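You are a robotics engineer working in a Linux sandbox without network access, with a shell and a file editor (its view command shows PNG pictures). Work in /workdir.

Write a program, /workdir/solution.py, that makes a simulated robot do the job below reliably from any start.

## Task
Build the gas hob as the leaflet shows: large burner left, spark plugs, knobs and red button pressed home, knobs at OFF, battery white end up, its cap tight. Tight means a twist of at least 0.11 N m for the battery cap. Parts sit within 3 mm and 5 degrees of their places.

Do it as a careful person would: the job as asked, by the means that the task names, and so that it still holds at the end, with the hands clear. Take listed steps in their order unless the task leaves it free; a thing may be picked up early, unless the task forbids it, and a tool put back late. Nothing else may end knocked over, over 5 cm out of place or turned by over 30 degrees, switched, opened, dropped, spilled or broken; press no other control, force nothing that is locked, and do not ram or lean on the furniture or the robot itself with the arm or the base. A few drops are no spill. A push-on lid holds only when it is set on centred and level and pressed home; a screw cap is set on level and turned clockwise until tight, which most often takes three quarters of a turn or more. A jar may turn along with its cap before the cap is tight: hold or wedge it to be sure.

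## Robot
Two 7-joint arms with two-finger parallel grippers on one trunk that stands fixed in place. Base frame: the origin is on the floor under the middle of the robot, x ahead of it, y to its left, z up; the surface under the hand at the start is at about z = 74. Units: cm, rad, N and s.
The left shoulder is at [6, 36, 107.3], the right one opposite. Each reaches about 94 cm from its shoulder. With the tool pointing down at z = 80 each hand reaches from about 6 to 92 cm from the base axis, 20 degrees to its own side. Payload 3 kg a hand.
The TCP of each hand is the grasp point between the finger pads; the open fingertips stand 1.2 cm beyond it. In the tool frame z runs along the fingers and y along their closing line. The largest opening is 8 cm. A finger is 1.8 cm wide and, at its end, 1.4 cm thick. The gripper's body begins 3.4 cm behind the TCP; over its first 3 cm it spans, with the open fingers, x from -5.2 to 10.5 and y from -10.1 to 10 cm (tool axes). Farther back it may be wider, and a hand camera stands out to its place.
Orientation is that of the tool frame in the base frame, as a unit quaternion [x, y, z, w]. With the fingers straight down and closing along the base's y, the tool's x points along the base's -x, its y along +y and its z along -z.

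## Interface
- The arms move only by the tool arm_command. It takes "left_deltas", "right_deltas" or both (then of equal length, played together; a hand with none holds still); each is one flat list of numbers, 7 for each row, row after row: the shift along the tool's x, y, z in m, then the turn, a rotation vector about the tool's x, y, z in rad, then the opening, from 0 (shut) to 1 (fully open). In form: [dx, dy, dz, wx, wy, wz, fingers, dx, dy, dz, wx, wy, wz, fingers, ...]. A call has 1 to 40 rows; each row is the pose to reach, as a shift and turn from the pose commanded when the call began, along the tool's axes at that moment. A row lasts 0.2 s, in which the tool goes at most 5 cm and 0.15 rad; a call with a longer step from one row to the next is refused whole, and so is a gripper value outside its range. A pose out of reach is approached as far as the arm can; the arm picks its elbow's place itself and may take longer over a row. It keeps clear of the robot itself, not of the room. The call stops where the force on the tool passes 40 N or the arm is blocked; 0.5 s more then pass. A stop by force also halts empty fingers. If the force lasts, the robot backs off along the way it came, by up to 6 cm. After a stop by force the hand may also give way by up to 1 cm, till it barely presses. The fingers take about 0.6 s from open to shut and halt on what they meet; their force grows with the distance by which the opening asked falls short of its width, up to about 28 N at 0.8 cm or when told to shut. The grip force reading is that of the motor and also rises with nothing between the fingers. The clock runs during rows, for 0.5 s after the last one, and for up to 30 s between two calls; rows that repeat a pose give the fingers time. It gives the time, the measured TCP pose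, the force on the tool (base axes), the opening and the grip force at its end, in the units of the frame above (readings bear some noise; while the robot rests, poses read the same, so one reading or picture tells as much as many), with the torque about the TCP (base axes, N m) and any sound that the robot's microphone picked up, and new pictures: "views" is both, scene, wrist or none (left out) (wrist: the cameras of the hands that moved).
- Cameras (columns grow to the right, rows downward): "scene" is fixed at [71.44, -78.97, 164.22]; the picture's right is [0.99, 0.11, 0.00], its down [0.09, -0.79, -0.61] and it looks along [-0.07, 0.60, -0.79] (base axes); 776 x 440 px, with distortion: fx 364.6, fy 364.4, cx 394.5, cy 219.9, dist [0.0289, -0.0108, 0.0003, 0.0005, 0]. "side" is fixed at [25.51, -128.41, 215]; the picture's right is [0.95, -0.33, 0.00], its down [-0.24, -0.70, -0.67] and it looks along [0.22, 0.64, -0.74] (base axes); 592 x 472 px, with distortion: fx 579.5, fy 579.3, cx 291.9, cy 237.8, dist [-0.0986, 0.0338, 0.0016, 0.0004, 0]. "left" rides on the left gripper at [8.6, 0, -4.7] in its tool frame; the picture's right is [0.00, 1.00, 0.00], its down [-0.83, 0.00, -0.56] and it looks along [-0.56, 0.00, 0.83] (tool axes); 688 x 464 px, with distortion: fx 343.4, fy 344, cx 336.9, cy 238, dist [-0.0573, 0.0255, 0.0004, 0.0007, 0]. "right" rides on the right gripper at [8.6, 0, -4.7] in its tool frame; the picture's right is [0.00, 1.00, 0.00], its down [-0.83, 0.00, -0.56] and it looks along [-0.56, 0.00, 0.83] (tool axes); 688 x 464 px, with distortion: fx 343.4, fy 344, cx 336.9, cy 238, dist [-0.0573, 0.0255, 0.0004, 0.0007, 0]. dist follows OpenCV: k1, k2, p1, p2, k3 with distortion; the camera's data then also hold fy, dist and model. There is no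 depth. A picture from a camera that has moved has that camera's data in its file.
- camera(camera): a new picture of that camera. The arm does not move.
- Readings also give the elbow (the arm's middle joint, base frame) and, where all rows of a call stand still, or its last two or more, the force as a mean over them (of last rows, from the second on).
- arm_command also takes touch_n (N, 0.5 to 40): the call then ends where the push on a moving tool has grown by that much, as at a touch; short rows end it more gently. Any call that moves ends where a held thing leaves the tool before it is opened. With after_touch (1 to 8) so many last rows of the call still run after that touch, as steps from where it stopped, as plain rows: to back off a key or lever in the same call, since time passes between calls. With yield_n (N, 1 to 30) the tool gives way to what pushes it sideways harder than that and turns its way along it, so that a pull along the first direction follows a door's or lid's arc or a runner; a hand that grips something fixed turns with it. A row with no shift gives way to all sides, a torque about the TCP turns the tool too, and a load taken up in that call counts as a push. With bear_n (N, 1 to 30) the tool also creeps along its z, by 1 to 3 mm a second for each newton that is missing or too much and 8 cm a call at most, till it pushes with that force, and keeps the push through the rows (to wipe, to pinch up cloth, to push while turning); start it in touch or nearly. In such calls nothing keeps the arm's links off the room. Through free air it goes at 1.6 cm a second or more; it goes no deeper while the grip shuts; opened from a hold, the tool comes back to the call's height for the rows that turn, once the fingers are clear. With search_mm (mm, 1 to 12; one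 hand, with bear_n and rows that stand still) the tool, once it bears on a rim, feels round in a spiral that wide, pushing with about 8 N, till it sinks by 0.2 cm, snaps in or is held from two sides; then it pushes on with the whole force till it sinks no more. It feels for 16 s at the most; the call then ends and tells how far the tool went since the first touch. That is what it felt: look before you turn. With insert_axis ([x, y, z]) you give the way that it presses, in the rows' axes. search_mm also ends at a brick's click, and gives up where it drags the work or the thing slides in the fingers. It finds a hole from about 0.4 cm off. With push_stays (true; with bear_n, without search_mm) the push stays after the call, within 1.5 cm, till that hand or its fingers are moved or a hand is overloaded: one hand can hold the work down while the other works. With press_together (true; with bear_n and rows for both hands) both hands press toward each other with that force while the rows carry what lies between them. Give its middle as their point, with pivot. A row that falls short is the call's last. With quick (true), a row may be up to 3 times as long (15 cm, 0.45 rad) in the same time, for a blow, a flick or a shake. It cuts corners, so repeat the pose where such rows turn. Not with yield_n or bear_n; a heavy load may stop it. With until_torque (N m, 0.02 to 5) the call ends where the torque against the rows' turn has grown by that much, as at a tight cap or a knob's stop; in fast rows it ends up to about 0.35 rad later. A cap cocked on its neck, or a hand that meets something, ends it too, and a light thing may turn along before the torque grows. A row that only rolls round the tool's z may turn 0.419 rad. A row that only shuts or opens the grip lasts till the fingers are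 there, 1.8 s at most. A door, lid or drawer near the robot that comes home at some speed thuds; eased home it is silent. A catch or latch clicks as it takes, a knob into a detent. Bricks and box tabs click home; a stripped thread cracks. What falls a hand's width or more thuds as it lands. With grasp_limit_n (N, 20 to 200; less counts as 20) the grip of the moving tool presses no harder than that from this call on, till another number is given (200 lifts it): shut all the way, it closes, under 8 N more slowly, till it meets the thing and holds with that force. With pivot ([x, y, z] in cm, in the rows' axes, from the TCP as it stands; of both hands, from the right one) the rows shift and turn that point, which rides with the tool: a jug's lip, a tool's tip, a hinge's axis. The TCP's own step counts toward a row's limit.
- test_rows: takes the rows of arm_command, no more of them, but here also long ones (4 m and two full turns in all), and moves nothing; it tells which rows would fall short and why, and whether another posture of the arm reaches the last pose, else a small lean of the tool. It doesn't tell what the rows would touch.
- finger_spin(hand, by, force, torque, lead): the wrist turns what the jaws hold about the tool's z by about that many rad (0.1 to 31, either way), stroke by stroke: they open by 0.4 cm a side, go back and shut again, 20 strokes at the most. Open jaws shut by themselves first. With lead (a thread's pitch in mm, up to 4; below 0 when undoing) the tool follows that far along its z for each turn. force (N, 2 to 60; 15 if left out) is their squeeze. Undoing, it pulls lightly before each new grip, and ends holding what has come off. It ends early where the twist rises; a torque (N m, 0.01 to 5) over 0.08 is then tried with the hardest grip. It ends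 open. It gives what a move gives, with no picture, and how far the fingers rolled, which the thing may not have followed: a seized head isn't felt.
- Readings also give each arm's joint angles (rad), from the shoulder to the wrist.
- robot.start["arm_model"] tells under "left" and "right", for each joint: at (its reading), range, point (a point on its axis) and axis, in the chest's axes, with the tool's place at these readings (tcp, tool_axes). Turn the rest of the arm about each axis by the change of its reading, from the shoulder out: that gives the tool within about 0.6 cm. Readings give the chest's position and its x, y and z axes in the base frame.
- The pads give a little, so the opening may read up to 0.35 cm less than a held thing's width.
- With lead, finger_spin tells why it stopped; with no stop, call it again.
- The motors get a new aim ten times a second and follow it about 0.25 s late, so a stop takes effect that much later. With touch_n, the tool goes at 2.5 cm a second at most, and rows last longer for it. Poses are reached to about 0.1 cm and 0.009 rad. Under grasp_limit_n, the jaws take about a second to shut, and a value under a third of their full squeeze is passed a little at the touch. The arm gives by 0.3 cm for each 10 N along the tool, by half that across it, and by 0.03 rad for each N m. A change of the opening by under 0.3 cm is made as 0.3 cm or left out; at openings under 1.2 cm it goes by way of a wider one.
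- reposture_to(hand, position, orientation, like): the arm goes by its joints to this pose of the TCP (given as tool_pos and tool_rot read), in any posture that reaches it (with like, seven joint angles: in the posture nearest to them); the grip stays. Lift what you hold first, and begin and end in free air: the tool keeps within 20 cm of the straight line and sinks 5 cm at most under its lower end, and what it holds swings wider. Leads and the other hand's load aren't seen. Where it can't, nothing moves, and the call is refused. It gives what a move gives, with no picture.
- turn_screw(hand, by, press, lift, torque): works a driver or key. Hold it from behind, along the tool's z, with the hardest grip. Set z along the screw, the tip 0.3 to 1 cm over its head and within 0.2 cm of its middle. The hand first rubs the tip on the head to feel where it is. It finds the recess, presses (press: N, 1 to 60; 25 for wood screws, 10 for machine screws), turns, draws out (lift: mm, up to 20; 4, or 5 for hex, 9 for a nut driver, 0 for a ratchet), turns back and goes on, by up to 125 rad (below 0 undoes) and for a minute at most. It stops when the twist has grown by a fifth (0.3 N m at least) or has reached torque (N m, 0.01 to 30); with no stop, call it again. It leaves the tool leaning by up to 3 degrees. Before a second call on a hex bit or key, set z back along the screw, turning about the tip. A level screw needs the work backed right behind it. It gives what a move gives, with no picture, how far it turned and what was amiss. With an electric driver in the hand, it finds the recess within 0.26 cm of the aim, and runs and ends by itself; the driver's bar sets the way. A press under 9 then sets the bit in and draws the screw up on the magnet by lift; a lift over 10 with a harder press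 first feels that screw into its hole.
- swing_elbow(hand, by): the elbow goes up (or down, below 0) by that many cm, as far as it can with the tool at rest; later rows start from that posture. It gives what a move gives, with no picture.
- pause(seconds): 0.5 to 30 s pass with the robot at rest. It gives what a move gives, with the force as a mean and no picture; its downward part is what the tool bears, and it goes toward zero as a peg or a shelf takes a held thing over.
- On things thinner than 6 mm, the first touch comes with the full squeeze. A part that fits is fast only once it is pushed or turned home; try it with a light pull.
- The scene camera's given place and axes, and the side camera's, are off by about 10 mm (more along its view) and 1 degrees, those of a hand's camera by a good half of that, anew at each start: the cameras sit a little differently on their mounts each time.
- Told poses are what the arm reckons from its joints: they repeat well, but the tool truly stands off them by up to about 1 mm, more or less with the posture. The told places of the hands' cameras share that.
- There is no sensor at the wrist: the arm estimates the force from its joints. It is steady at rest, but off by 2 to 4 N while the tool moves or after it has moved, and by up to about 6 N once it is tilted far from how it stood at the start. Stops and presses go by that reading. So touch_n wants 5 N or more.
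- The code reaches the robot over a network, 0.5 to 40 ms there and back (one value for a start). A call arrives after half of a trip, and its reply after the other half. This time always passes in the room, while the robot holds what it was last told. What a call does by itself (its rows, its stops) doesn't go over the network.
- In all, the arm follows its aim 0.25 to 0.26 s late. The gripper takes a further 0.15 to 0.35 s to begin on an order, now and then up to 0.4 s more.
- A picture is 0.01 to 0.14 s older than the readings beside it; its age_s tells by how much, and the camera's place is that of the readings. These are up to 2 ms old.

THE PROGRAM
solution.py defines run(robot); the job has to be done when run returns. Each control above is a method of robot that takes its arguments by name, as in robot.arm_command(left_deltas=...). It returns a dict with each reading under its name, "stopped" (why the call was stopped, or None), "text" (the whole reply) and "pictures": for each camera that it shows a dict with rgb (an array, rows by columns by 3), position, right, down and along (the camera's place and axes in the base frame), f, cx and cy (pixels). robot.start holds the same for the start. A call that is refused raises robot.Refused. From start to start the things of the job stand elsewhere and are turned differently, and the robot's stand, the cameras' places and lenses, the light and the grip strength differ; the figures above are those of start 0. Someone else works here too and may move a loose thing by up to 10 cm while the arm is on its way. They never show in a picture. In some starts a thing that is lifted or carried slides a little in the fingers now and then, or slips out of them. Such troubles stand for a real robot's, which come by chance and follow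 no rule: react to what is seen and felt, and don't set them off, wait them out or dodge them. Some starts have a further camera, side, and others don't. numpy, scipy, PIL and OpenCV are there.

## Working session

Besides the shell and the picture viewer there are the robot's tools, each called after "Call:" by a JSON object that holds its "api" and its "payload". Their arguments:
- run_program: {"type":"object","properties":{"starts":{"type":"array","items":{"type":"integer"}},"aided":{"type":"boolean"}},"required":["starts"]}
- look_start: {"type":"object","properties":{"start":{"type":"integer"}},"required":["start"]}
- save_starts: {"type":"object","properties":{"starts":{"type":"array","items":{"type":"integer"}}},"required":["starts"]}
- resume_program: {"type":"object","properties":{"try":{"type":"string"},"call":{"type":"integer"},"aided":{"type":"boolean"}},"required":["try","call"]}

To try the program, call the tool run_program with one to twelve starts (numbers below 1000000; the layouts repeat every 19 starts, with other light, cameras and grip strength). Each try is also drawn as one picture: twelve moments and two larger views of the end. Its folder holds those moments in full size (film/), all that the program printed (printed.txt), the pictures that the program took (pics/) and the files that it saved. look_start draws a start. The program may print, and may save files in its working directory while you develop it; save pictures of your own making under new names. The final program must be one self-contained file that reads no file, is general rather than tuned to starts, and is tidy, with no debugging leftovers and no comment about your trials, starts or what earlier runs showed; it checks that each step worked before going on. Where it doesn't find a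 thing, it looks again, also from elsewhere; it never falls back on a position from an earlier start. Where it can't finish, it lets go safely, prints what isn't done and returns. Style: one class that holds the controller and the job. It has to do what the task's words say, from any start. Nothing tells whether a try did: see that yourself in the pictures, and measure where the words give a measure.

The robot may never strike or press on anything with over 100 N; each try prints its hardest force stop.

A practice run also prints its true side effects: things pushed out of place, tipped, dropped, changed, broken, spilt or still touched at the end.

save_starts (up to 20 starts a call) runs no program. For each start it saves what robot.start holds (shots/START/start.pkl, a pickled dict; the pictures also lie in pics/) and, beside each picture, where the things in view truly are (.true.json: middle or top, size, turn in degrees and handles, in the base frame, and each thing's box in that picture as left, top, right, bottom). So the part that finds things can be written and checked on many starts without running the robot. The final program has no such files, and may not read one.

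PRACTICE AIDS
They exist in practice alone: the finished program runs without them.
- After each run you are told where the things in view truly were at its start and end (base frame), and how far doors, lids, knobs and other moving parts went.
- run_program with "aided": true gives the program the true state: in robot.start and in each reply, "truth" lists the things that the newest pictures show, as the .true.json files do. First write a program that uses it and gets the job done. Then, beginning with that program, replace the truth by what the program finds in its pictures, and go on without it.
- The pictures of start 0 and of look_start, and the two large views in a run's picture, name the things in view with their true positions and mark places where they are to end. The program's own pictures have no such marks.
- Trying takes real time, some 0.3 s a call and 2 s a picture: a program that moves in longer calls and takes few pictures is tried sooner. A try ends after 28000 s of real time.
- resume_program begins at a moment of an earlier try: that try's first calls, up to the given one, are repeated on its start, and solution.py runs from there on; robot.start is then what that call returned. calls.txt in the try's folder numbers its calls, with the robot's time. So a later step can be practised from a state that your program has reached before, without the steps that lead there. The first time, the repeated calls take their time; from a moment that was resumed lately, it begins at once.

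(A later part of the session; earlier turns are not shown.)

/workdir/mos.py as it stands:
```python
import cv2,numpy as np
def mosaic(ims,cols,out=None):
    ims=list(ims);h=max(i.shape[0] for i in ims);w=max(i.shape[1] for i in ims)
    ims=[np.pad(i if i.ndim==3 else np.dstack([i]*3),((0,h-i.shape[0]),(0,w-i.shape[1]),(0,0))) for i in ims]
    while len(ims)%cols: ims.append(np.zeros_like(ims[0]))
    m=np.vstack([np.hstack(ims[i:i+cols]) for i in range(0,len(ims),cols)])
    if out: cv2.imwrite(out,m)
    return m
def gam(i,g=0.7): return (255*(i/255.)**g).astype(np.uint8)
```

```bash
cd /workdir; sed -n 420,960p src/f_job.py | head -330
```

```text
        for places in itertools.islice(self.hiding_places(name, self.leads.pop(name, self.hob[:3, 3])), looks):
            if self.missing(name) < wanted:
                return True
            for centre, radius in places:
                if not any(np.hypot(*(centre - other)[:2]) + radius < its + 1 for other, its in examined):
                    examined.append((centre, radius))
                    if self.examine(name, centre, radius):
                        return True
        return False

    def find_lost(self, needed):
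        """Find what was lost sight of, and spare no effort for the part that is needed now."""
        if self.missing(needed) and (needed in self.leads or not self.loose(needed)):
            if not self.find(needed) and not self.loose(needed):
                raise Setback(f"the {needed} was not found")
        for name in list(self.leads):
            if self.missing(name):
                self.find(name, looks=1)
        self.leads = {}

    def close_look(self, view, thing):
        """Measure a loose thing in a picture from near by; False if it is not there."""
        others, shape = self.screens(thing), KINDS[thing.name].shape
        if any(thing is other for other in self.in_block()):
            block = self.loose("block")[0]
            holes = [(other, inverse(block.pose) @ other.pose) for other in self.in_block()]
            if not self.close_look(view, block):
                self.forget(block)
                return False
            for other, hole in holes:
                other.pose = block.pose @ hole
            others = self.screens(thing)
            pose = fit_pose([view], shape, thing.pose, (0.05, 0.05, 0, 0, 0, 0), others, (3, 2, 1.5))
        else:
            yaws = np.arange(-9, 10, 3) * DEG if shows_turn(thing.name, thing.pose) else [0]
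            trials = [(shape, spun(thing.pose, yaw)) for yaw in yaws]
            starts = [thing.pose, best_of(scan(view, middle_of(thing.name, thing.pose), 1.0, trials, 1.0))[1]]
            poses = [slide_fit(view, thing.name, start, others) for start in starts]
            pose = max(poses, key=lambda pose: likeness(view, thing.name, pose, others))
        score = agreement(view, shape, pose, others, 1.5)[0]
        self.note("close look", score, (pose - thing.pose)[:3, 3].round(2), angle_between(pose, thing.pose) / DEG)
        self.show(view, thing.name, pose, others)
        if score > 0.58:
            thing.pose = pose
        return score > 0.58

    def track_held(self, view):
        """Measure how the part lies in the fingers; a slide is likelier downward than sideways."""
        held, shape = self.held, KINDS[self.held.name].shape
        view = altered(view, screens=[(finger_screen(view.opening + 0.3), view.tool)])

        def fitted(start, spread, reaches):
            x = solve(lambda x: [(view, view.pose, shape, view.tool @ twist(x) @ start, ())],
                      np.zeros(6), spread, reaches)
            pose = twist(x) @ start
            slide = middle_of(held.name, view.tool @ pose) - middle_of(held.name, view.tool @ held.pose)
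            score = agreement(view, shape, view.tool @ pose, tolerance=1.5)[0]
            return score - 0.3 * np.hypot(*slide[:2]), score, pose

        fits = [fitted(held.pose, (0.1, 0.08, 0.03, 0.01, 0.05, 0.03), WIDE)]
        if fits[0][0] < 0.8:
            plumb, found = altered(view, pose=DOWN @ inverse(view.tool) @ view.pose), []
            for z in np.arange(-0.6, 1.0, 0.15):
                poses = [DOWN @ shift(z=z + 0.7) @ turn(y=pitch * DEG) @ shift(z=-0.7) @ held.pose
                         for pitch in range(-24, 25, 6)]
                found.append(best_of(scan(plumb, poses[4][:3, 3], 0.6, [(shape, pose) for pose in poses])))
            for _, start in found:
                merit, score, pose = fitted(DOWN @ start, (0.1, 0.08, 0.1, 0.01, 0.1, 0.05), (4, 3, 2, 1.5, 1.2))
                fits.append((merit - 0.05, score, pose))
        _, score, pose = best_of(fits)
        self.note("held", 0.0, score, (pose - held.pose)[:3, 3].round(2), (rotvec(pose @ inverse(held.pose)) / DEG).round(1))
        self.show(view, held.name, view.tool @ pose, ())
        if score < 0.48:
            raise Setback(f"the {held.name} does not lie in the fingers as it should")
        held.pose = pose

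    def track_hob(self, view):
        """How well the hob shows in this picture, and its pose there."""
        others = self.screens()[1:]
        if self.held:
            others.append((KINDS[self.held.name].shape, view.tool @ self.held.pose))
        pose = fit_pose([view], HOB, self.hob, (0.1, 0.1, 0.01, 0, 0, 0.003), others, (6, 4, 2.5, 1.5, 1.2))
        score = agreement(view, HOB, pose, others, 1.5)[0]
        self.note("hob", score, (pose - self.hob)[:3, 3].round(2), (heading(pose) - heading(self.hob)) / DEG)
        return score, pose

    # ------------------------------------------------------------ planning

    def maps_at(self, name, pose, *without):
        """Height maps with a tight, a fair and a wide margin around a part's place."""
        hollow = None if name in ("drip bowl", "pan support") or lean(pose) > 0.1 else (pose, KINDS[name].radius + 0.35)
        return [self.height_map(margin, without, hollow) for margin in MARGINS]

    def cheapest(self, hand, hold, poses, maps):
        """The least (cost, pose) for the hand at a part in one of the poses; what was tried in vain costs more."""
        fingers, best = finger_skin(hold.ready, hold.width), (np.inf, None)
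        strains = [(strain(hand, pose @ hold.pose), pose) for pose in poses]
        for cost, pose in sorted(strains, key=lambda entry: entry[0]):
            if cost >= best[0]:
                break
            tool = pose @ hold.pose
            cost += 8 * abs(tool[2, 1]) + max(strain(hand, shift(z=9) @ tool) - 9, 0)
            cost += sum(1.5 for other in self.tried if apart(other, tool) < 2 and angle_between(other, tool) < 35 * DEG)
            for heights, room, penalty in zip(maps, (0.15, 0.4, 0.8), (np.inf, 1.5, 0.5)):
                if (headroom(heights, tool, fingers) < 0.02 or headroom(heights, tool, BODY_SKIN) < room
                        or headroom(heights, shift(*wrist_of(hand, tool)), WRIST_SKIN) < room):
                    cost += penalty
                    break
            if cost < best[0]:
                best = cost, pose
        return best

    def takings(self, thing, source, wanted):
        """Each (cost, hand, hold, turn of the source) by which a thing can be taken, for the holds that are wanted."""
        maps = self.maps_at(thing.name, source, thing)
        for hold in sorted(HOLDS[thing.name] + grabs(thing.name, source), key=lambda hold: hold.cost):
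            for hand in HANDS:
                if wanted(hold):
                    poses = [source] if hold.fixed else variants(thing.name, source)
                    cost, start = self.cheapest(hand, hold, poses, maps)
                    if start is not None:
                        yield cost + hold.cost, hand, hold, start

    def plan(self, thing, goal, source=None, rough=False):
        """The best hand, hold and turns for taking a thing to a goal, or None."""
        maps, best = self.maps_at(thing.name, goal, thing), Record(cost=9.0 + 3 * (lean(thing.pose) > 0.5))

        def wanted(hold):
            return hold.cost < best.cost and (rough or not hold.rough) and lean(hold.pose @ DOWN) < 54 * DEG

        for taking, hand, hold, start in self.takings(thing, thing.pose if source is None else source, wanted):
            if taking < best.cost:
                setting, end = self.cheapest(hand, hold, variants(thing.name, goal), maps)
                if taking + setting < best.cost:
                    best = Record(cost=taking + setting, thing=thing, hand=hand, hold=hold, source=start, goal=end)
        return best if hasattr(best, "hand") else None

    def free_spots(self, name, *near):
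        """Upright poses on bare table, those with much room and near the given poses first; then some on the hob."""
        heights = self.height_map(0)
        free = (heights < TABLE + 0.1) & (grown(self.beyond, 16) == 0)
        room = (cv2.distanceTransform(free.astype(np.uint8), cv2.DIST_L2, 5) * CELL - KINDS[name].radius)[::8, ::8]
        points = cell_points(TABLE)[::8, ::8]
        costs = np.mean([np.linalg.norm(points - pose[:3, 3], axis=-1) for pose in near], axis=0)
        costs -= 2 * np.minimum(room, 9)
        costs[room < (4.5 if KINDS[name].slender else 1.5)] = np.inf
        spots = []
        while len(spots) < 8 and costs.min() < np.inf:
            point = points[np.unravel_index(costs.argmin(), costs.shape)]
            costs[np.linalg.norm(points - point, axis=-1) < 8] = np.inf
            spots.append(shift(*point))
        return spots + [self.hob @ shift(-11, y, 0) for y in (14.5, -14.5, 4.2, -4.2) if KINDS[name].slender]

    def relay(self, thing, goal):
        """A plan that takes a thing to a spot from which it can reach the goal, or None."""
        for spot in self.free_spots(thing.name, thing.pose, goal):
            for yaw in np.arange(0, KINDS[thing.name].period or 0.1, 45 * DEG):
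                plan = self.plan(thing, spot @ turn(z=yaw), rough=True)
                if plan and self.plan(thing, goal, plan.goal):
                    return plan
        return None

    def landings(self, name, options, maps, near):
        """Plans for setting a part down, the best first, from (cost, hand, hold, source) options.

        A slender part that stays lying is laid across the arm's line, from where it is best stood up.
        """
        spots, ways = self.free_spots(name, near), []
        for cost, hand, hold, source in options:
            for more, attitude in let_downs(name, hold)[:8]:
                fits = moved(attitude @ hold.pose, BODY_SKIN)[:, 2].min() > 0.15
                ways += [(cost + more + 0.5 * k, hand, hold, source, attitude, spot) for k, spot in enumerate(spots)
                         if (fits if spot[2, 3] == TABLE else lean(attitude) < 0.1)]
        for cost, hand, hold, source, attitude, spot in sorted(ways, key=lambda way: way[0])[:5000]:
            poses = [spot @ turn(z=yaw * DEG) @ attitude for yaw in range(0, 360, 30)]
            if KINDS[name].slender and lean(attitude) > 1:
                across = turn(z=bearing(hand, spot) - HANDS[hand] * np.pi / 2)[:3, 0]
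                poses = [pose for pose in poses if pose[:3, 2] @ across > 0.75]
            setting, goal = self.cheapest(hand, hold, poses, maps)
            if setting < 4:
                yield Record(cost=cost, hand=hand, hold=hold, source=source, goal=goal)

    def righting(self, thing, goal=None):
        """A plan that sets a fallen or cornered part down as nearly upright as can be, in the open; or None.

        A slender one goes by preference to a place from which it can be taken to the goal.
        """
        maps, plans = [self.height_map(margin, [thing]) for margin in MARGINS], []
        for dearest in (LAST_RESORT, np.inf):
            options = self.takings(thing, thing.pose, lambda hold: hold.cost < dearest)
            for plan in itertools.islice(self.landings(thing.name, options, maps, thing.pose), 150):
                plan.thing = thing
                if goal is None or not KINDS[thing.name].slender:
                    return plan
                if not any(apart(plan.goal, other.goal) < 2 and plan.hand == other.hand for other in plans):
                    plans.append(plan)
                    if self.plan(thing, goal, plan.goal):
                        return plan
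            if plans:
                return plans[0]
        return None

    def pushing(self, thing):
        """A plan that pushes a part from where no hold reaches it toward more open ground, or None."""
        name, maps = thing.name, [self.height_map(margin, [thing]) for margin in MARGINS]
        points, options = moved(thing.pose, SKINS[name][::7]), []
        level = (np.abs(self.height_map(0, [thing]) - points[:, 2].min()) < 0.45) & (grown(self.beyond, 20) == 0)
        room = cv2.distanceTransform(level.astype(np.uint8), cv2.DIST_L2, 5) * CELL
        for way in [turn(z=yaw * DEG)[:3, 0] for yaw in range(0, 360, 15)]:
            rooms = [room[cell_of(points + length * way)].min() for length in np.arange(0, 14)]
            lengths = list(itertools.takewhile(lambda length: rooms[length] >= min(rooms[0], 0.5), range(2, 14)))
            options += [(min(rooms[length], 6) - 0.15 * length, length, way) for length in lengths[::2]
                        if rooms[length] > rooms[0] + 0.4]
        for _, length, way in sorted(options, key=lambda option: -option[0])[:60]:
            path = [shift(*gone * way) @ thing.pose for gone in np.linspace(0, length, length + 1)]
            for hold, hand in itertools.product(shoves(name, thing.pose, way), HANDS):
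                if all(self.cheapest(hand, hold, [pose], maps)[0] < 4 for pose in path):
                    return Record(thing=thing, hand=hand, hold=hold, source=path[0], goal=path[-1])
        return None

    def clearing(self, thing):
        """A plan that takes the nearest loose part out of a thing's way, or None."""
        neighbours = [(apart(other.pose, thing.pose) - KINDS[other.name].radius, other) for other in self.others(thing)
                      if other.name in HOLDS and not other.fitted]
        for gap, other in sorted(neighbours, key=lambda entry: entry[0]):
            if gap < 12 and (gap < 6 or KINDS[other.name].height > 4):
                spots = [spot for spot in self.free_spots(other.name, other.pose)
                         if apart(spot, thing.pose) > 12 + KINDS[other.name].radius]
                plan = first(self.plan(other, spot, rough=True) for spot in spots) or self.righting(other)
                if plan:
                    return plan
        return None

    # ------------------------------------------------------------ taking and setting down

    def take(self, plan):
        hand, thing, hold = plan.hand, plan.thing, plan.hold
        self.note("plan", thing.name, hand, plan.cost, *[(stance(hand, p @ hold.pose) * [1, 1, 1, 57.3, 57.3, 57.3]).round(0) for p in (plan.source, plan.goal)])
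        self.openings[hand], before = hold.ready, thing.pose
        self.tried.append(plan.source @ hold.pose)
        if not self.close_look(self.look(hand, shift(z=9) @ plan.source @ hold.pose), thing):
            self.forget(thing, doubted=True)
            raise Setback(f"the {thing.name} is not where it was")
        if angle_between(before, thing.pose) > 10 * DEG:
            raise Setback(f"the {thing.name} has turned")
        source = thing.pose @ inverse(before) @ plan.source
        grasp = source @ hold.pose
        clear = moved(source, SKINS[thing.name])[:, 2].max() - moved(grasp, finger_skin(hold.ready))[:, 2].min() + 0.6
        self.move(hand, shift(z=clear + 1) @ grasp, shift(z=clear) @ grasp)
        self.settle(hand, shift(z=clear) @ grasp)
        if not self.descend(hand, grasp):
            self.forget(thing)
            raise Setback(f"the hand met something at the {thing.name}")
        self.settle(hand, grasp)
        self.set_opening(hand, hold.grip)
        opening = self.reading[f"{hand}_opening"]
        self.note("gripped", opening, (self.tool(hand) - grasp)[:3, 3].round(2), self.reading[f"{hand}_ft_force"])
        if not (0.3 < opening < hold.ready - 0.3 if hold.fixed else abs(opening - hold.width + 0.1) < 0.4):
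            self.forget(thing, doubted=True)
            self.set_opening(hand, hold.ready)
            raise Setback(f"the {thing.name} was missed")
        pose = inverse(self.tool(hand)) @ source
        pose[1, 3] = inverse(hold.pose)[1, 3]
        self.things = self.others(thing)
        self.tried.pop()
        self.held = Record(name=thing.name, hand=hand, hold=hold, pose=pose)
        self.move(hand, shift(z=2) @ grasp, pace=1.0)

    def push(self, plan):
        """Push a part along with the shut fingers."""
        hand, start, end = plan.hand, plan.source @ plan.hold.pose, plan.goal @ plan.hold.pose
        self.note("plan push", plan.thing.name, hand, *[(stance(hand, p) * [1, 1, 1, 57.3, 57.3, 57.3]).round(0) for p in (start, end)])
        self.openings[hand] = 0.0
        self.tried.append(start)
        self.travel(hand, shift(z=6) @ start)
        self.settle(hand, shift(z=6) @ start)
        if self.descend(hand, start):
            self.move(hand, end, pace=0.5, touch_n=12)
        self.move(hand, shift(z=7) @ self.tool(hand), pace=2)
        self.forget(plan.thing)

    def reachable_turn(self, goal):
        """The goal, turned if need be so that the hand has room there with the part as it now lies; or None."""
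        held = self.held
        hold = altered(held.hold, pose=inverse(held.pose))
        if angle_between(hold.pose, held.hold.pose) < 3 * DEG:
            return goal
        return self.cheapest(held.hand, hold, variants(held.name, goal), self.maps_at(held.name, goal))[1]

    def line_up(self, goal, above):
        """Bring the held part just over its goal; that goal as the hand's camera shows it."""
        hand, hob = self.held.hand, self.hob
        for attempt in range(5):
            view = self.look(hand, shift(z=above + 1.0) @ hob @ inverse(self.hob) @ goal @ inverse(self.held.pose))
            self.track_held(view)
            score, hob = self.track_hob(view)
            if score < 0.38 and attempt == 0:
                if self.follow_hob():
                    raise Setback("the hob has been shifted")
                continue
            goal = self.reachable_turn(goal)
            if goal is None:
                raise Setback(f"the {self.held.name} has slid too far in the fingers")
            seen = hob @ inverse(self.hob) @ goal
            tool = seen @ inverse(self.held.pose)
            if apart(tool, view.tool) < 0.5 and angle_between(tool, view.tool) < 4 * DEG:
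                self.command(hand, [shift(z=above + 0.6) @ tool, shift(z=above + 0.2) @ tool])
                self.settle(hand, shift(z=above + 0.2) @ tool)
                return seen
        raise Setback(f"the {self.held.name} could not be lined up")

    def gap(self, goal):
        """How far the held part is above its goal."""
        return (self.tool(self.held.hand) @ self.held.pose - goal)[2, 3]

    def lower(self, goal):
        """Lower the held part until it rests."""
        hand, self.snapped = self.held.hand, False
        self.move(hand, shift(z=-0.15) @ goal @ inverse(self.held.pose), pace=0.25, touch_n=10)
        self.note("lowered", (self.tool(hand) @ self.held.pose - goal)[:3, 3].round(2), self.reading[f"{hand}_ft_force"])
        if self.gap(goal) > 0.12:
            self.bear(hand, 7)
            self.note("borne", (self.tool(hand) @ self.held.pose - goal)[:3, 3].round(2), self.reading[f"{hand}_ft_force"])

    def let_go(self, pose):
        """Open the fingers on a part that rests at the pose and draw back; the thing and a picture of it."""
        held = self.held
        self.ease(held.hand)
        self.held, thing = None, Record(name=held.name, pose=pose, fitted=False)
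        self.things.append(thing)
```

```bash
cd /workdir && sed -n 750,960p src/f_job.py; cat devhook.py; cat lg2.py
```

```text
        self.set_opening(held.hand, held.hold.ready)
        tool = self.tool(held.hand)
        self.note("opened", (tool @ held.pose - pose)[:3, 3].round(2), self.reading[f"{held.hand}_ft_force"])
        self.move(held.hand, shift(z=2) @ tool, shift(z=8) @ tool, pace=2.5, views="wrist")
        return thing, self.view(held.hand)

    def set_down(self, spot):
        """Put the held part down by feel."""
        held = self.held
        self.travel(held.hand, shift(z=1.2) @ spot @ inverse(held.pose))
        self.settle(held.hand, shift(z=1.2) @ spot @ inverse(held.pose))
        self.lower(spot)
        thing, view = self.let_go(spot)
        if held.hold.rough or lean(spot) > 3 * DEG or not self.close_look(view, thing):
            self.forget(thing)

    def put_aside(self):
        """Set the held part down on the nearest spot that will do."""
        held, maps = self.held, [self.height_map(margin) for margin in MARGINS]
        options = [(0, held.hand, altered(held.hold, pose=inverse(held.pose)), None)]
        plan = first(self.landings(held.name, options, maps, self.tool(held.hand)))
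        if plan is None:
            raise Setback(f"there is no room to put the {held.name} down")
        self.set_down(plan.goal)

    # ------------------------------------------------------------ fitting the parts

    def seat_part(self, step, goal):
        """Bring the held part home, a pressed one until it snaps in; where it then sits."""
        hand, pressing = self.held.hand, step.way == "press"
        for _ in range(3):
            seat = self.line_up(goal, step.above - LEFT_TO_GO[step.way])
            self.lower(seat)
            if pressing:
                self.bear(hand, 12, 20, 26, 30)
                self.note("pressed", (self.tool(hand) @ self.held.pose - seat)[:3, 3].round(2), self.reading[f"{hand}_ft_force"])
            if not self.snapped and (pressing or self.gap(seat) > 0.2):
                self.bear(hand, 28 if pressing else 8, search_mm=3)
                self.note("searched", (self.tool(hand) @ self.held.pose - seat)[:3, 3].round(2), self.reading[f"{hand}_ft_force"])
            down = self.gap(seat) < 0.25
            self.ease(hand)
            if self.snapped if pressing else down:
                self.centre(seat)
                return seat
        self.tried.append(self.tool(hand))
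        raise Setback(f"the {step.name} does not go onto its seat")

    def centre(self, seat):
        """Draw the held part back toward the middle of its seat where feeling for it has taken it aside."""
        hand = self.held.hand
        aside = (self.tool(hand) @ self.held.pose - seat)[:2, 3]
        if np.hypot(*aside) > 0.15 and not self.snapped:
            self.command(hand, [shift(*-0.7 * aside) @ self.tool(hand)] * 2)
            self.note("centred", (self.tool(hand) @ self.held.pose - seat)[:3, 3].round(2), self.reading[f"{hand}_ft_force"])

    def start_thread(self, seat):
        """Turn the held cap onto its thread."""
        hand, axis = self.held.hand, shift(*seat[:3, 3])
        turns = [axis @ turn(z=-angle) @ inverse(axis) @ self.tool(hand) for angle in np.arange(0.1, 0.85, 0.1)]
        self.command(hand, turns, bear_n=5)

    def tighten(self, hand, seat):
        """Turn the cap clockwise, stroke by stroke, until it keeps resisting with well over the twist asked."""
        grip, middle = shift(*seat[:3, 3]) @ shift(z=1.2 + FINGERTIP), -HANDS[hand] * 40 * DEG
        total, stops, resistances = 0.0, [], []
        self.openings[hand] = 4.2
        self.travel(hand, shift(z=2.5) @ grip @ aim(middle + 1.2))
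        while total < 34:
            start = shift(z=max(0.3 - total / 60, 0)) @ grip @ aim(middle + 1.2)
            self.move(hand, start)
            self.settle(hand, start)
            self.set_opening(hand, 0)
            if abs(self.reading[f"{hand}_opening"] - 2.9) > 0.3:
                self.set_opening(hand, 4.2)
                raise Setback("the battery cap is not on its neck")
            slack, before = self.reading[f"{hand}_moment"][2], stance(hand, self.tool(hand))[3]
            turns = [self.tool(hand) @ turn(z=angle) for angle in np.arange(0.12, 2.41, 0.12)]
            stops.append(not self.command(hand, turns, until_torque=0.33))
            if stops[-1]:
                self.command(hand, [self.tool(hand) @ turn(z=angle) for angle in (0.04, 0.08, 0.12, 0.12, 0.12)])
            total += before - stance(hand, self.tool(hand))[3]
            resistances.append(self.reading[f"{hand}_moment"][2] - slack)
            self.note("stroke", total, resistances[-1], self.reading[f"{hand}_ft_force"])
            self.set_opening(hand, 4.2)
            if sum(stops[-3:]) == 3 or total > 20 and np.mean(resistances[-4:]) > 0.18:
                self.move(hand, shift(z=3) @ self.tool(hand), shift(z=8) @ grip @ aim(middle), views="wrist")
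                return self.view(hand)
        raise Setback("the battery cap does not come tight")

    def misfit(self, views, thing, seat):
        """How well a part near its seat shows in the pictures, and its pose counted from the seat."""
        others, sort, fits = self.screens(thing), KINDS[thing.name], []
        seen = self.track_hob(views[0])[1] @ inverse(self.hob) @ seat
        for yaw in (0, -14, 14, -30, 30) if sort.period else (0,):
            pose = fit_pose(views, sort.shape, seen @ turn(z=yaw * DEG), (0.1, 0.1, 0.1, 0.03, 0.03, 0.1), others, WIDE)
            fits.append((np.mean([agreement(view, sort.shape, pose, others, 1.5)[0] for view in views]), pose))
        score, pose = best_of(fits)
        error = inverse(seen) @ pose
        self.note("check", score, error[:3, 3].round(2), (rotvec(error) / DEG).round(1))
        self.show(views[-1], thing.name, pose, others)
        return score, error

    def sits_right(self, view, thing, seat):
        """Measure a part on the hob, in doubt from a second side too; True if it is on its seat."""
        score, error = self.misfit([view], thing, seat)
        if score > 0.68 and misplacement(thing.name, error) < 0.8:
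            return True
        score, error = self.misfit([view, self.look_again(view, middle_of(thing.name, seat))], thing, seat)
        return score > 0.6 and misplacement(thing.name, error) < 1

    def assemble(self, step, plan):
        self.take(plan)
        seen = self.seat_part(step, plan.goal)
        if step.way == "screw":
            self.start_thread(seen)
        seat = variant_near(step.name, self.hob @ step.seat, plan.goal)
        thing, view = self.let_go(seat)
        try:
            if step.way == "screw":
                view = self.tighten(plan.hand, self.track_hob(view)[1] @ step.seat)
            thing.fitted = self.sits_right(view, thing, seat)
        finally:
            if not thing.fitted:
                self.forget(thing)
        if not thing.fitted:
            raise Setback(f"the {step.name} does not sit right")

    def rearrange(self, things, goal):
        """Move one of the things, or something in its way, so that it comes nearer to being fitted."""
        plan = (first(self.relay(thing, goal) for thing in things if lean(thing.pose) < 0.5)
                or first(self.righting(thing, goal) for thing in things) or first(map(self.clearing, things)))
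        if plan:
            self.take(plan)
            return self.set_down(plan.goal)
        plan = first(map(self.pushing, things))
        if plan:
            return self.push(plan)
        for thing in things:
            self.forget(thing, doubted=True)
        raise Setback(f"the {things[0].name} cannot be reached")

    def fit_part(self, step):
        """Do one step of the leaflet, by way of a free spot where no single hold serves."""
        for _ in range(6):
            if self.held:
                self.put_aside()
            if self.upset:
                self.follow_hob()
            self.find_lost(step.name)
            things, seat = self.loose(step.name), self.hob @ step.seat
            for thing in things:
                if step.way in ("set", "drop") and misplacement(step.name, inverse(seat) @ thing.pose) < 0.6:
                    thing.fitted = True
                    return
            goal = shift(z=LEFT_TO_GO[step.way]) @ seat
            plans = list(filter(None, (self.plan(thing, goal) for thing in things)))
            if plans:
                plan = min(plans, key=lambda plan: plan.cost + 0.01 * apart(plan.source, plan.goal))
                return self.assemble(step, plan)
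            self.rearrange(things, goal)
        raise Setback(f"the {step.name} cannot be brought to its seat")

    def persist(self, action, *arguments, attempts=10):
        """Try an action until it works; False if it never does."""
        self.tried, self.doubts = [], []
        for _ in range(attempts):
            try:
                action(*arguments)
                return True
            except (Setback, ValueError, IndexError, cv2.error) as setback:
                print(f"Setback: {setback}")
                self.upset = True
                self.note("SETBACK", str(setback), setback)
        return False

    def withdraw(self):
        """Leave both hands empty and clear of the work."""
        if self.held:
            self.put_aside()
        for hand in sorted(HANDS, key=lambda hand: -apart(self.tool(hand), rest_pose(hand))):
            self.park(hand)

    def let_go_here(self):
        """Lower the held part until it touches something, and open the fingers."""
        hand, held = self.held.hand, self.held
        pose = self.tool(hand) @ held.pose
        self.move(hand, shift(z=TABLE - moved(pose, SKINS[held.name])[:, 2].min()) @ self.tool(hand), touch_n=8)
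        self.let_go(self.tool(hand) @ held.pose)

    def build(self):
        """Do the leaflet's steps in their order, and tell which of them could not be done."""
        left = list(STEPS)
        if self.persist(self.get_bearings):
            while left and self.persist(self.fit_part, left[0]):
                left.pop(0)
        if self.hob is not None and not self.persist(self.withdraw, attempts=3) and self.held:
            self.persist(self.let_go_here, attempts=1)
            self.persist(self.withdraw, attempts=1)
        print("Not fitted: " + ", ".join(step.name for step in left) if left else "The hob is built.")

    def note(self, *words):  # DEV
        pass  # DEV
  # DEV
    def show(self, *words):  # DEV
        pass  # DEV


def run(robot):
    HobBuilder(robot).build()
import pickle,time,json,glob,os,re,sys
sys.path.insert(0,'/workdir')
from mos import mosaic,gam
np.set_printoptions(suppress=True,linewidth=200)
class Counting:
    def __init__(s,r): s.r=r;s.n=0;s.start=r.start;s.Refused=r.Refused;s.log=open('log.txt','w')
    def __getattr__(s,k):
        def f(**a):
            s.n+=1;o=getattr(s.r,k)(**a)
            extra=[l for l in o['text'].splitlines() if not re.match(r'(left|right)[_ ]|chest|time_s|stops so far',l)]
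            if extra: print('   #%d'%s.n,k,{x:y for x,y in a.items() if 'deltas' not in x},' | '.join(extra)[:400],file=s.log,flush=True)
            return o
        return f
def overlay(v,shape,pose,others,size=260,pad=25):
    _,_,px,nn=expected(v,shape,pose,others)
    if not len(px): return np.zeros((size,size,3),np.uint8)
    c=(px.min(0)+px.max(0))/2;half=np.ptp(px,axis=0).max()/2+pad;k=size/(2*half)
    A=np.array([[-k,0,size/2+k*c[0]],[0,-k,size/2+k*c[1]]])
    im=gam(cv2.warpAffine(np.clip(v.rgb,0,255).astype(np.uint8)[...,::-1],A,(size,size),flags=cv2.INTER_CUBIC),.7).copy()
    off,con=nearest_edges(v,px,nn,2)
    for p,o,cc in zip(px@A[:,:2].T+A[:,2],off,con):
        cv2.circle(im,(int(p[0]*16),int(p[1]*16)),12,(0,255,0) if abs(o)<1 and cc>.3 else (0,0,255),-1,cv2.LINE_AA,4)
    return im
class Dev(HobBuilder):
    ims=[]
    k=0
    def note(s,*w):
        if w[0]=='SETBACK':
            s.save(s.k)
            if not isinstance(w[2],Setback): import traceback;print('CRASH',''.join(traceback.format_exception(w[2])),file=s.robot.log)
            w=w[:2]
        print('#%d'%s.robot.n,*[round(float(x),2) if isinstance(x,(float,np.floating)) else x for x in w],file=s.robot.log,flush=True)
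    def show(s,v,name,pose,others):
        im=overlay(v,KINDS[name].shape,pose,others);cv2.putText(im,'%d'%s.robot.n,(2,14),0,.5,(255,255,0));s.ims.append(im)
        cv2.imwrite('show_%03d_%d.png'%(s.robot.n,len(s.ims)),im)
    def view(s,hand):
        v=super().view(hand);p=dict(s.reading['pictures'][hand]);p['rgb']=cv2.imencode('.png',p['rgb'])[1]
        pickle.dump((p,{k:x for k,x in s.reading.items() if k!='pictures'},s.state()),open('view_%03d.pkl'%s.robot.n,'wb'));return v
    drop=False
    def truth(s,name):
        T=s.reading.get('truth') or [];T=T.get('things',[]) if isinstance(T,dict) else T
        s.note('TRUTH',[(t['centre'],t.get('yaw'),t.get('tilt')) for t in T if name.split()[-1] in t['name'] and (name.split()[0] in t['name'])])
    def examine(s,name,*a):
        r=super().examine(name,*a)
        if r: s.truth(name)
        return r
    def cross(s,hand,goal,**o):
        if not(s.drop and s.held and s.held.hand==hand and apart(goal,s.tool(hand))>6): return super().cross(hand,goal,**o)
        s.drop=False;got=[];rng=np.random.default_rng(int(s.reading['time_s']*10)+CFG.get('seed',0))
        s.move=lambda h,*p,**k:got.extend(p) or True
        super().cross(hand,goal,**o);del s.move
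        steps=route(hand,[s.tool(hand),*got],3.5);k=int(rng.integers(2,max(3,len(steps)-3)));h=s.held
        tilt=turn(y=rng.choice([0,0,.14,-.14]));steps=steps[:k]+[steps[k-1]@tilt]+[p@tilt for p in steps[k:k+2]]
        if k>25: s.command(hand,steps[:20]);steps=steps[20:];k-=20
        back,rows=inverse(s.tool(hand)),[]
        for i,p in enumerate(steps):
            c=back@p;rows+=[*c[:3,3]/100,*rotvec(c),(s.openings[hand] if i<k else h.hold.ready)/8]
        s.held=None;s.openings[hand]=h.hold.ready
        s.call('arm_command',**{hand+'_deltas':[float(x) for x in rows]},quick=True)
        s.leads[h.name]=middle_of(h.name,s.tool(hand)@h.pose);s.note('DROPPED',h.name,s.leads[h.name].round(1))
        raise Setback('test drop')
    def state(s): return {k:(np.packbits(v) if k in('bare','beyond') else v) for k,v in s.__dict__.items() if k not in('robot','reading')}
    def key(s): return '%.0f_%.0f_%.0f_%.0f'%(*s.reading['left_tool_pos'][:2],*s.reading['right_tool_pos'][:2])
    def save(s,k):
        pickle.dump((s.robot.n,k,s.reading['time_s'],np.r_[s.reading['left_tool_pos'],s.reading['right_tool_pos']],s.state()),open('ckpt_%03d.pkl'%s.robot.n,'wb'))
    def load(s):
        n,k,t,pos,st=pickle.load(open(CFG['ckpt'],'rb'))
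        assert pos is None or np.abs(pos-np.r_[s.reading['left_tool_pos'],s.reading['right_tool_pos']]).max()<.5,'wrong ckpt'
        for f in('bare','beyond'): st[f]=np.unpackbits(st[f]).reshape(CELLS).astype(bool if f=='bare' else np.uint8)
        s.__dict__.update(st);s.robot.n=n;s.ims=[];return k
CFG=json.load(open('/workdir/cfg.json'))
def run(robot):
    t0=time.time();b=Dev(Counting(robot));k0=0
    if robot.start['time_s']>1:
        if isinstance(CFG['ckpt'],list):
            P=np.r_[robot.start['left_tool_pos'],robot.start['right_tool_pos']]
            CFG['ckpt']=min(CFG['ckpt'],key=lambda f:abs(pickle.load(open(f,'rb'))[2]-robot.start['time_s'])+np.abs(pickle.load(open(f,'rb'))[3]-P).sum())
        k0=b.load();b.drop=False
    else:
        b.persist(b.get_bearings);b.note('missing',[n for n in KINDS if b.missing(n)])
    if CFG.get('script'): return exec(open('/workdir/'+CFG['script']).read(),dict(globals(),b=b))
    for k in CFG.get('steps') or range(k0,min(CFG.get('end',len(STEPS)),k0+CFG.get('count',99))):
        b.k=k;b.save(k);b.note('=====',k,STEPS[k].name,'wall',round(time.time()-t0))
        if str(k) in CFG.get('shift',{}):
            dx,dy,w=CFG['shift'][str(k)];new=flat(b.hob[0,3]+dx,b.hob[1,3]+dy,b.hob[2,3],heading(b.hob)+w*DEG)
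            for t in b.things:
                if t.fitted: t.pose=new@inverse(b.hob)@t.pose
            b.hob=new;b.note('SHIFTED')
        b.drop=k in CFG.get('drops',[]) and (k>k0 or robot.start['time_s']<1 or CFG.get('dropfirst'))
        if not b.persist(b.fit_part,STEPS[k],attempts=CFG.get('attempts',10)):
            print('GAVE UP at',k);b.note('GAVE UP',k)
            if not CFG.get('drops'): break
    b.save(k+1)
    b.persist(b.withdraw,attempts=2)
import sys,re,glob
d=glob.glob('/workdir/runs/%s*'%sys.argv[1])[0];a,b=(int(sys.argv[2]),int(sys.argv[3])) if len(sys.argv)>3 else (0,99999)
keep=sys.argv[4] if len(sys.argv)>4 else r'=====|DROPPED|SETBACK|TRUTH|GAVE|CRASH|plan |examined|thud|left the tool|snap'
for l in open(d+'/log.txt'):
    m=re.match(r'\s*#(\d+)',l)
    if m and not a<=int(m[1])<=b or 'test drop' in l: continue
    if not m or re.search(keep,l):
        l=re.sub(r"'insert_axis': \[[^]]*\]|array|; the commanded pose.*|[\[\]()',]|arm_command",'',l.rstrip());l=re.sub(r'(\d)\.(?=\s|$)',r'\1',re.sub(r'\s+',' ',l))
        if 'examined' in l and re.search(r' 0 \|',l): l=l[:l.index('|')+26]
        print(l[:170])
```

```bash
cd /workdir && sed -n 1,400p runs/037_start46/log.txt | awk '{print substr($0,1,330)}' | tail -90; ls runs/037_start46 | head -80
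```

```text
#43 hob 0.82 [-0.13 -0.08 -0.01] -0.03
#47 lowered [ 0.08 -0.02  0.06] [1.7, 1.0, 4.0]
#48 bear 12 [ 0.01  0.01 -0.01] [1.1, 0.1, 12.5]
   #49 arm_command {'bear_n': 20, 'insert_axis': [-0.012617677955079785, 0.004568055625031263, 0.9999099594817665]} heard: snap
#49 bear 20 [-0.03  0.02 -0.1 ] [0.2, 1.0, 19.5]
#49 pressed [ 0.08  0.01 -0.04] [0.2, 1.0, 19.5]
#52 opened [-0.1  -0.08 -0.06] [3.4, 1.4, 1.0]
#53 hob 0.88 [-0.1  -0.09 -0.01] 0.0
#53 check 0.9 [-0.   -0.   -0.02] [-0.2 -0.4 -0. ]
#53 ===== 2 drip bowl wall 233
#53 plan drip bowl left 0.5 [ 53.  21.  76. -19.   0.   0.] [ 71.  -0.  82. -16.   0.   0.]
#55 close look 0.97 [ 0.01 -0.06  0.  ] 0.98
#61 gripped 7.24 [-0.02 -0.02  0.03] [1.8, -1.7, -1.8]
#63 held 0.0 0.95 [0.07 0.11 0.  ] [-0.1  0.1 -0.1]
#63 hob 0.88 [-0.02  0.03 -0.01] -0.01
#65 lowered [ 0.08 -0.02  0.03] [-0.5, -3.4, 2.8]
#66 opened [ 0.03 -0.06 -0.08] [0.8, -3.6, 1.2]
#67 hob 0.87 [-0.01 -0.01  0.02] -0.05
#67 check 0.96 [ 0.06 -0.02  0.03] [ 0.  -0.  -0.1]
#67 ===== 3 drip bowl wall 268
#67 plan drip bowl right 0.63 [ 49. -38.  76.  45.   0.   0.] [ 71. -18.  82. -31.   0.   0.]
#69 close look 0.95 [ 0.03 -0.04  0.  ] 0.08
   #72 arm_command {'touch_n': 10} stopped in row 4 (right hand): the force on the tool changed by as much as was asked; the commanded pose now lies on the row's line, as far along as the tool got
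   #73 arm_command {'touch_n': 10} stopped in row 3 (right hand): the force on the tool changed by as much as was asked; the commanded pose now lies on the row's line, as far along as the tool got
   #74 arm_command {'touch_n': 10} stopped in row 3 (right hand): the force on the tool changed by as much as was asked; the commanded pose now lies on the row's line, as far along as the tool got
#74 SETBACK the hand met something at the drip bowl
#76 follow 0.79 [-0.11 -0.06 -0.02] -0.01
#77 stock bezel 0.92
#77 stock large burner base 0.92
#77 stock block 0.9
#77 stock large burner cap 0.89
#77 stock knob 0.87
#77 stock battery cap 0.78
#77 sighted drip bowl 1.07 [ 52.1 -33.1  74. ]
#79 examined drip bowl [ 52.3 -32.9  74.8] 4.07 319.5 ('|0.95', 319, array([ 52.1, -33.1,  74.7]), 0, 385, 3, 710) ('|0.30', -616, array([ 52.4, -33.9,  77.7]), 34, -59, 767, 558)
#79 TRUTH []
#79 plan drip bowl right 0.6 [ 52. -33.  76.  47.   0.   0.] [ 71. -18.  82. -31.   0.   0.]
#80 close look 0.91 [ 0.   -0.01  0.  ] 0.05
#86 gripped 7.25 [0.03 0.05 0.  ] [3.5, 0.2, -0.3]
#88 held 0.0 0.89 [0.01 0.01 0.02] [-0.2 -0.1  0.1]
#88 hob 0.84 [-0.11 -0.06  0.  ] 0.02
#90 lowered [-0.02  0.01  0.  ] [2.3, 0.7, 2.4]
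#91 opened [-0.16 -0.06 -0.06] [1.8, 0.6, 1.7]
#92 hob 0.87 [-0.11 -0.09 -0.01] -0.01
#92 check 0.96 [-0.03 -0.02 -0.03] [ 0.1  0.  -0.2]
#92 ===== 4 large burner base wall 631
#92 plan large burner base right 1.95 [ 41. -55.  76. -30.   0.   0.] [71. -0. 82. 29.  0.  0.]
#93 close look 0.91 [-0.03 -0.03  0.  ] 0.0
#99 gripped 5.18 [0.01 0.06 0.02] [0.6, 1.2, 0.1]
#102 held 0.0 0.86 [ 0.01  0.03 -0.06] [-0.  -0.1 -0. ]
#102 hob 0.87 [-0.11 -0.07 -0.01] -0.02
#105 lowered [0.03 0.02 0.04] [0.5, 1.8, 3.0]
#106 opened [-0.1  -0.03 -0.19] [1.7, 2.2, 0.0]
#107 hob 0.83 [-0.12 -0.07 -0.01] -0.04
#107 check 0.92 [0.04 0.   0.08] [ 0.  -0.2  0. ]
#107 ===== 5 small burner base wall 669
#107 plan small burner base left 2.96 [ 46.  35.  76. -45.  20.   0.] [ 70. -18.  83. -46.  20.   0.]
#109 close look 0.91 [-0.01 -0.    0.  ] 0.0
#113 gripped 4.09 [-0.02  0.01 -0.01] [-0.3, -1.6, -0.5]
#116 held 0.0 0.94 [-0.02  0.09 -0.07] [-0.1  0.1  0.3]
#116 hob 0.93 [ 0.   -0.04  0.  ] 0.01
#117 held 0.0 0.94 [ 0.02  0.04 -0.02] [-0.  -0.  -0.1]
#117 hob 0.89 [ 0.03 -0.    0.  ] -0.0
#118 held 0.0 0.95 [-0.01 -0.01 -0.02] [ 0.  -0.1 -0.1]
#118 hob 0.9 [-0.06 -0.02 -0.  ] 0.04
#119 held 0.0 0.94 [ 0.03 -0.    0.  ] [-0.   0.   0.1]
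#119 hob 0.94 [0.01 0.   0.  ] -0.0
#120 held 0.0 0.91 [-0.03 -0.01  0.03] [-0.  -0.1  0.2]
#120 hob 0.96 [ 0.01 -0.03  0.01] -0.01
#120 SETBACK the small burner base could not be lined up
#122 lowered [ 0.06 -0.02  0.02] [0.5, -1.7, 3.2]
#123 opened [ 0.06 -0.01  0.02] [0.6, -2.4, 0.1]
#124 close look 0.91 [ 0.07 -0.04  0.  ] 0.0
#126 follow 0.84 [-0.03  0.01  0.05] -0.09
#126 plan small burner base right 0.93 [52. 18. 76. 74.  1. -0.] [ 71. -18.  82.  14.   0.   0.]
#128 close look 0.8 [-0.09 -0.1   0.  ] 0.0
#129 SETBACK the right arm does not reach its aim
   #130 arm_command {} stopped in row 2 (left hand): the force on the tool passed its limit at 40 N (the readings are from after the stop); the commanded pose is now the measured one
#132 follow 0.82 [-0.1  -0.08 -0.02] -0.14
#132 plan small burner base right 1.44 [ 52.  18.  76. -31.  -0.   1.] [ 71. -18.  82.  14.   0.   0.]
#134 close look 0.9 [0.   0.02 0.  ] 0.0
#135 SETBACK the right arm does not reach its aim
#138 follow 0.82 [-0.1  -0.14 -0.03] -0.14
#138 plan small burner base right 1.52 [52. 18. 76. 14.  0.  0.] [ 71. -18.  82.  14.   0.   0.]
#140 elbow right -13.67 [28.29, -31.49, 130.69]
#141 close look 0.87 [0.02 0.03 0.  ] 0.0
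#142 SETBACK the right arm does not reach its aim
#142 GAVE UP 5
   #143 arm_command {} stopped in row 4 (right hand): the force on the tool passed its limit at 40 N (the readings are from after the stop); the commanded pose is now the measured one
#143 SETBACK the right arm was stopped on its way: stopped in row 4 (right hand): the force on the tool passed its limit at 40 N (the readings are from after the stop); the commanded pose is now the measured one
calls.txt
ckpt_022.pkl
ckpt_037.pkl
ckpt_053.pkl
ckpt_067.pkl
ckpt_074.pkl
ckpt_092.pkl
ckpt_107.pkl
ckpt_120.pkl
ckpt_129.pkl
ckpt_135.pkl
ckpt_142.pkl
ckpt_143.pkl
film
film.png
log.txt
pics
printed.txt
show_024_1.png
show_024_2.png
show_029_3.png
show_037_4.png
show_038_5.png
show_038_6.png
show_043_7.png
show_053_8.png
show_055_9.png
show_063_10.png
show_067_11.png
show_069_12.png
show_079_13.png
show_079_14.png
show_080_15.png
show_088_16.png
show_092_17.png
show_093_18.png
show_102_19.png
show_107_20.png
show_109_21.png
show_116_22.png
show_117_23.png
show_118_24.png
show_119_25.png
show_120_26.png
show_124_27.png
show_128_28.png
show_134_29.png
show_141_30.png
solution.py
view_002.pkl
view_004.pkl
view_005.pkl
view_006.pkl
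view_007.pkl
view_008.pkl
view_009.pkl
view_010.pkl
view_011.pkl
view_012.pkl
view_014.pkl
view_015.pkl
view_016.pkl
view_017.pkl
view_018.pkl
view_019.pkl
view_020.pkl
view_021.pkl
view_022.pkl
view_024.pkl
view_029.pkl
view_037.pkl
view_038.pkl
view_043.pkl
view_053.pkl
view_055.pkl
view_063.pkl
view_067.pkl
view_069.pkl
view_076.pkl
view_077.pkl
```

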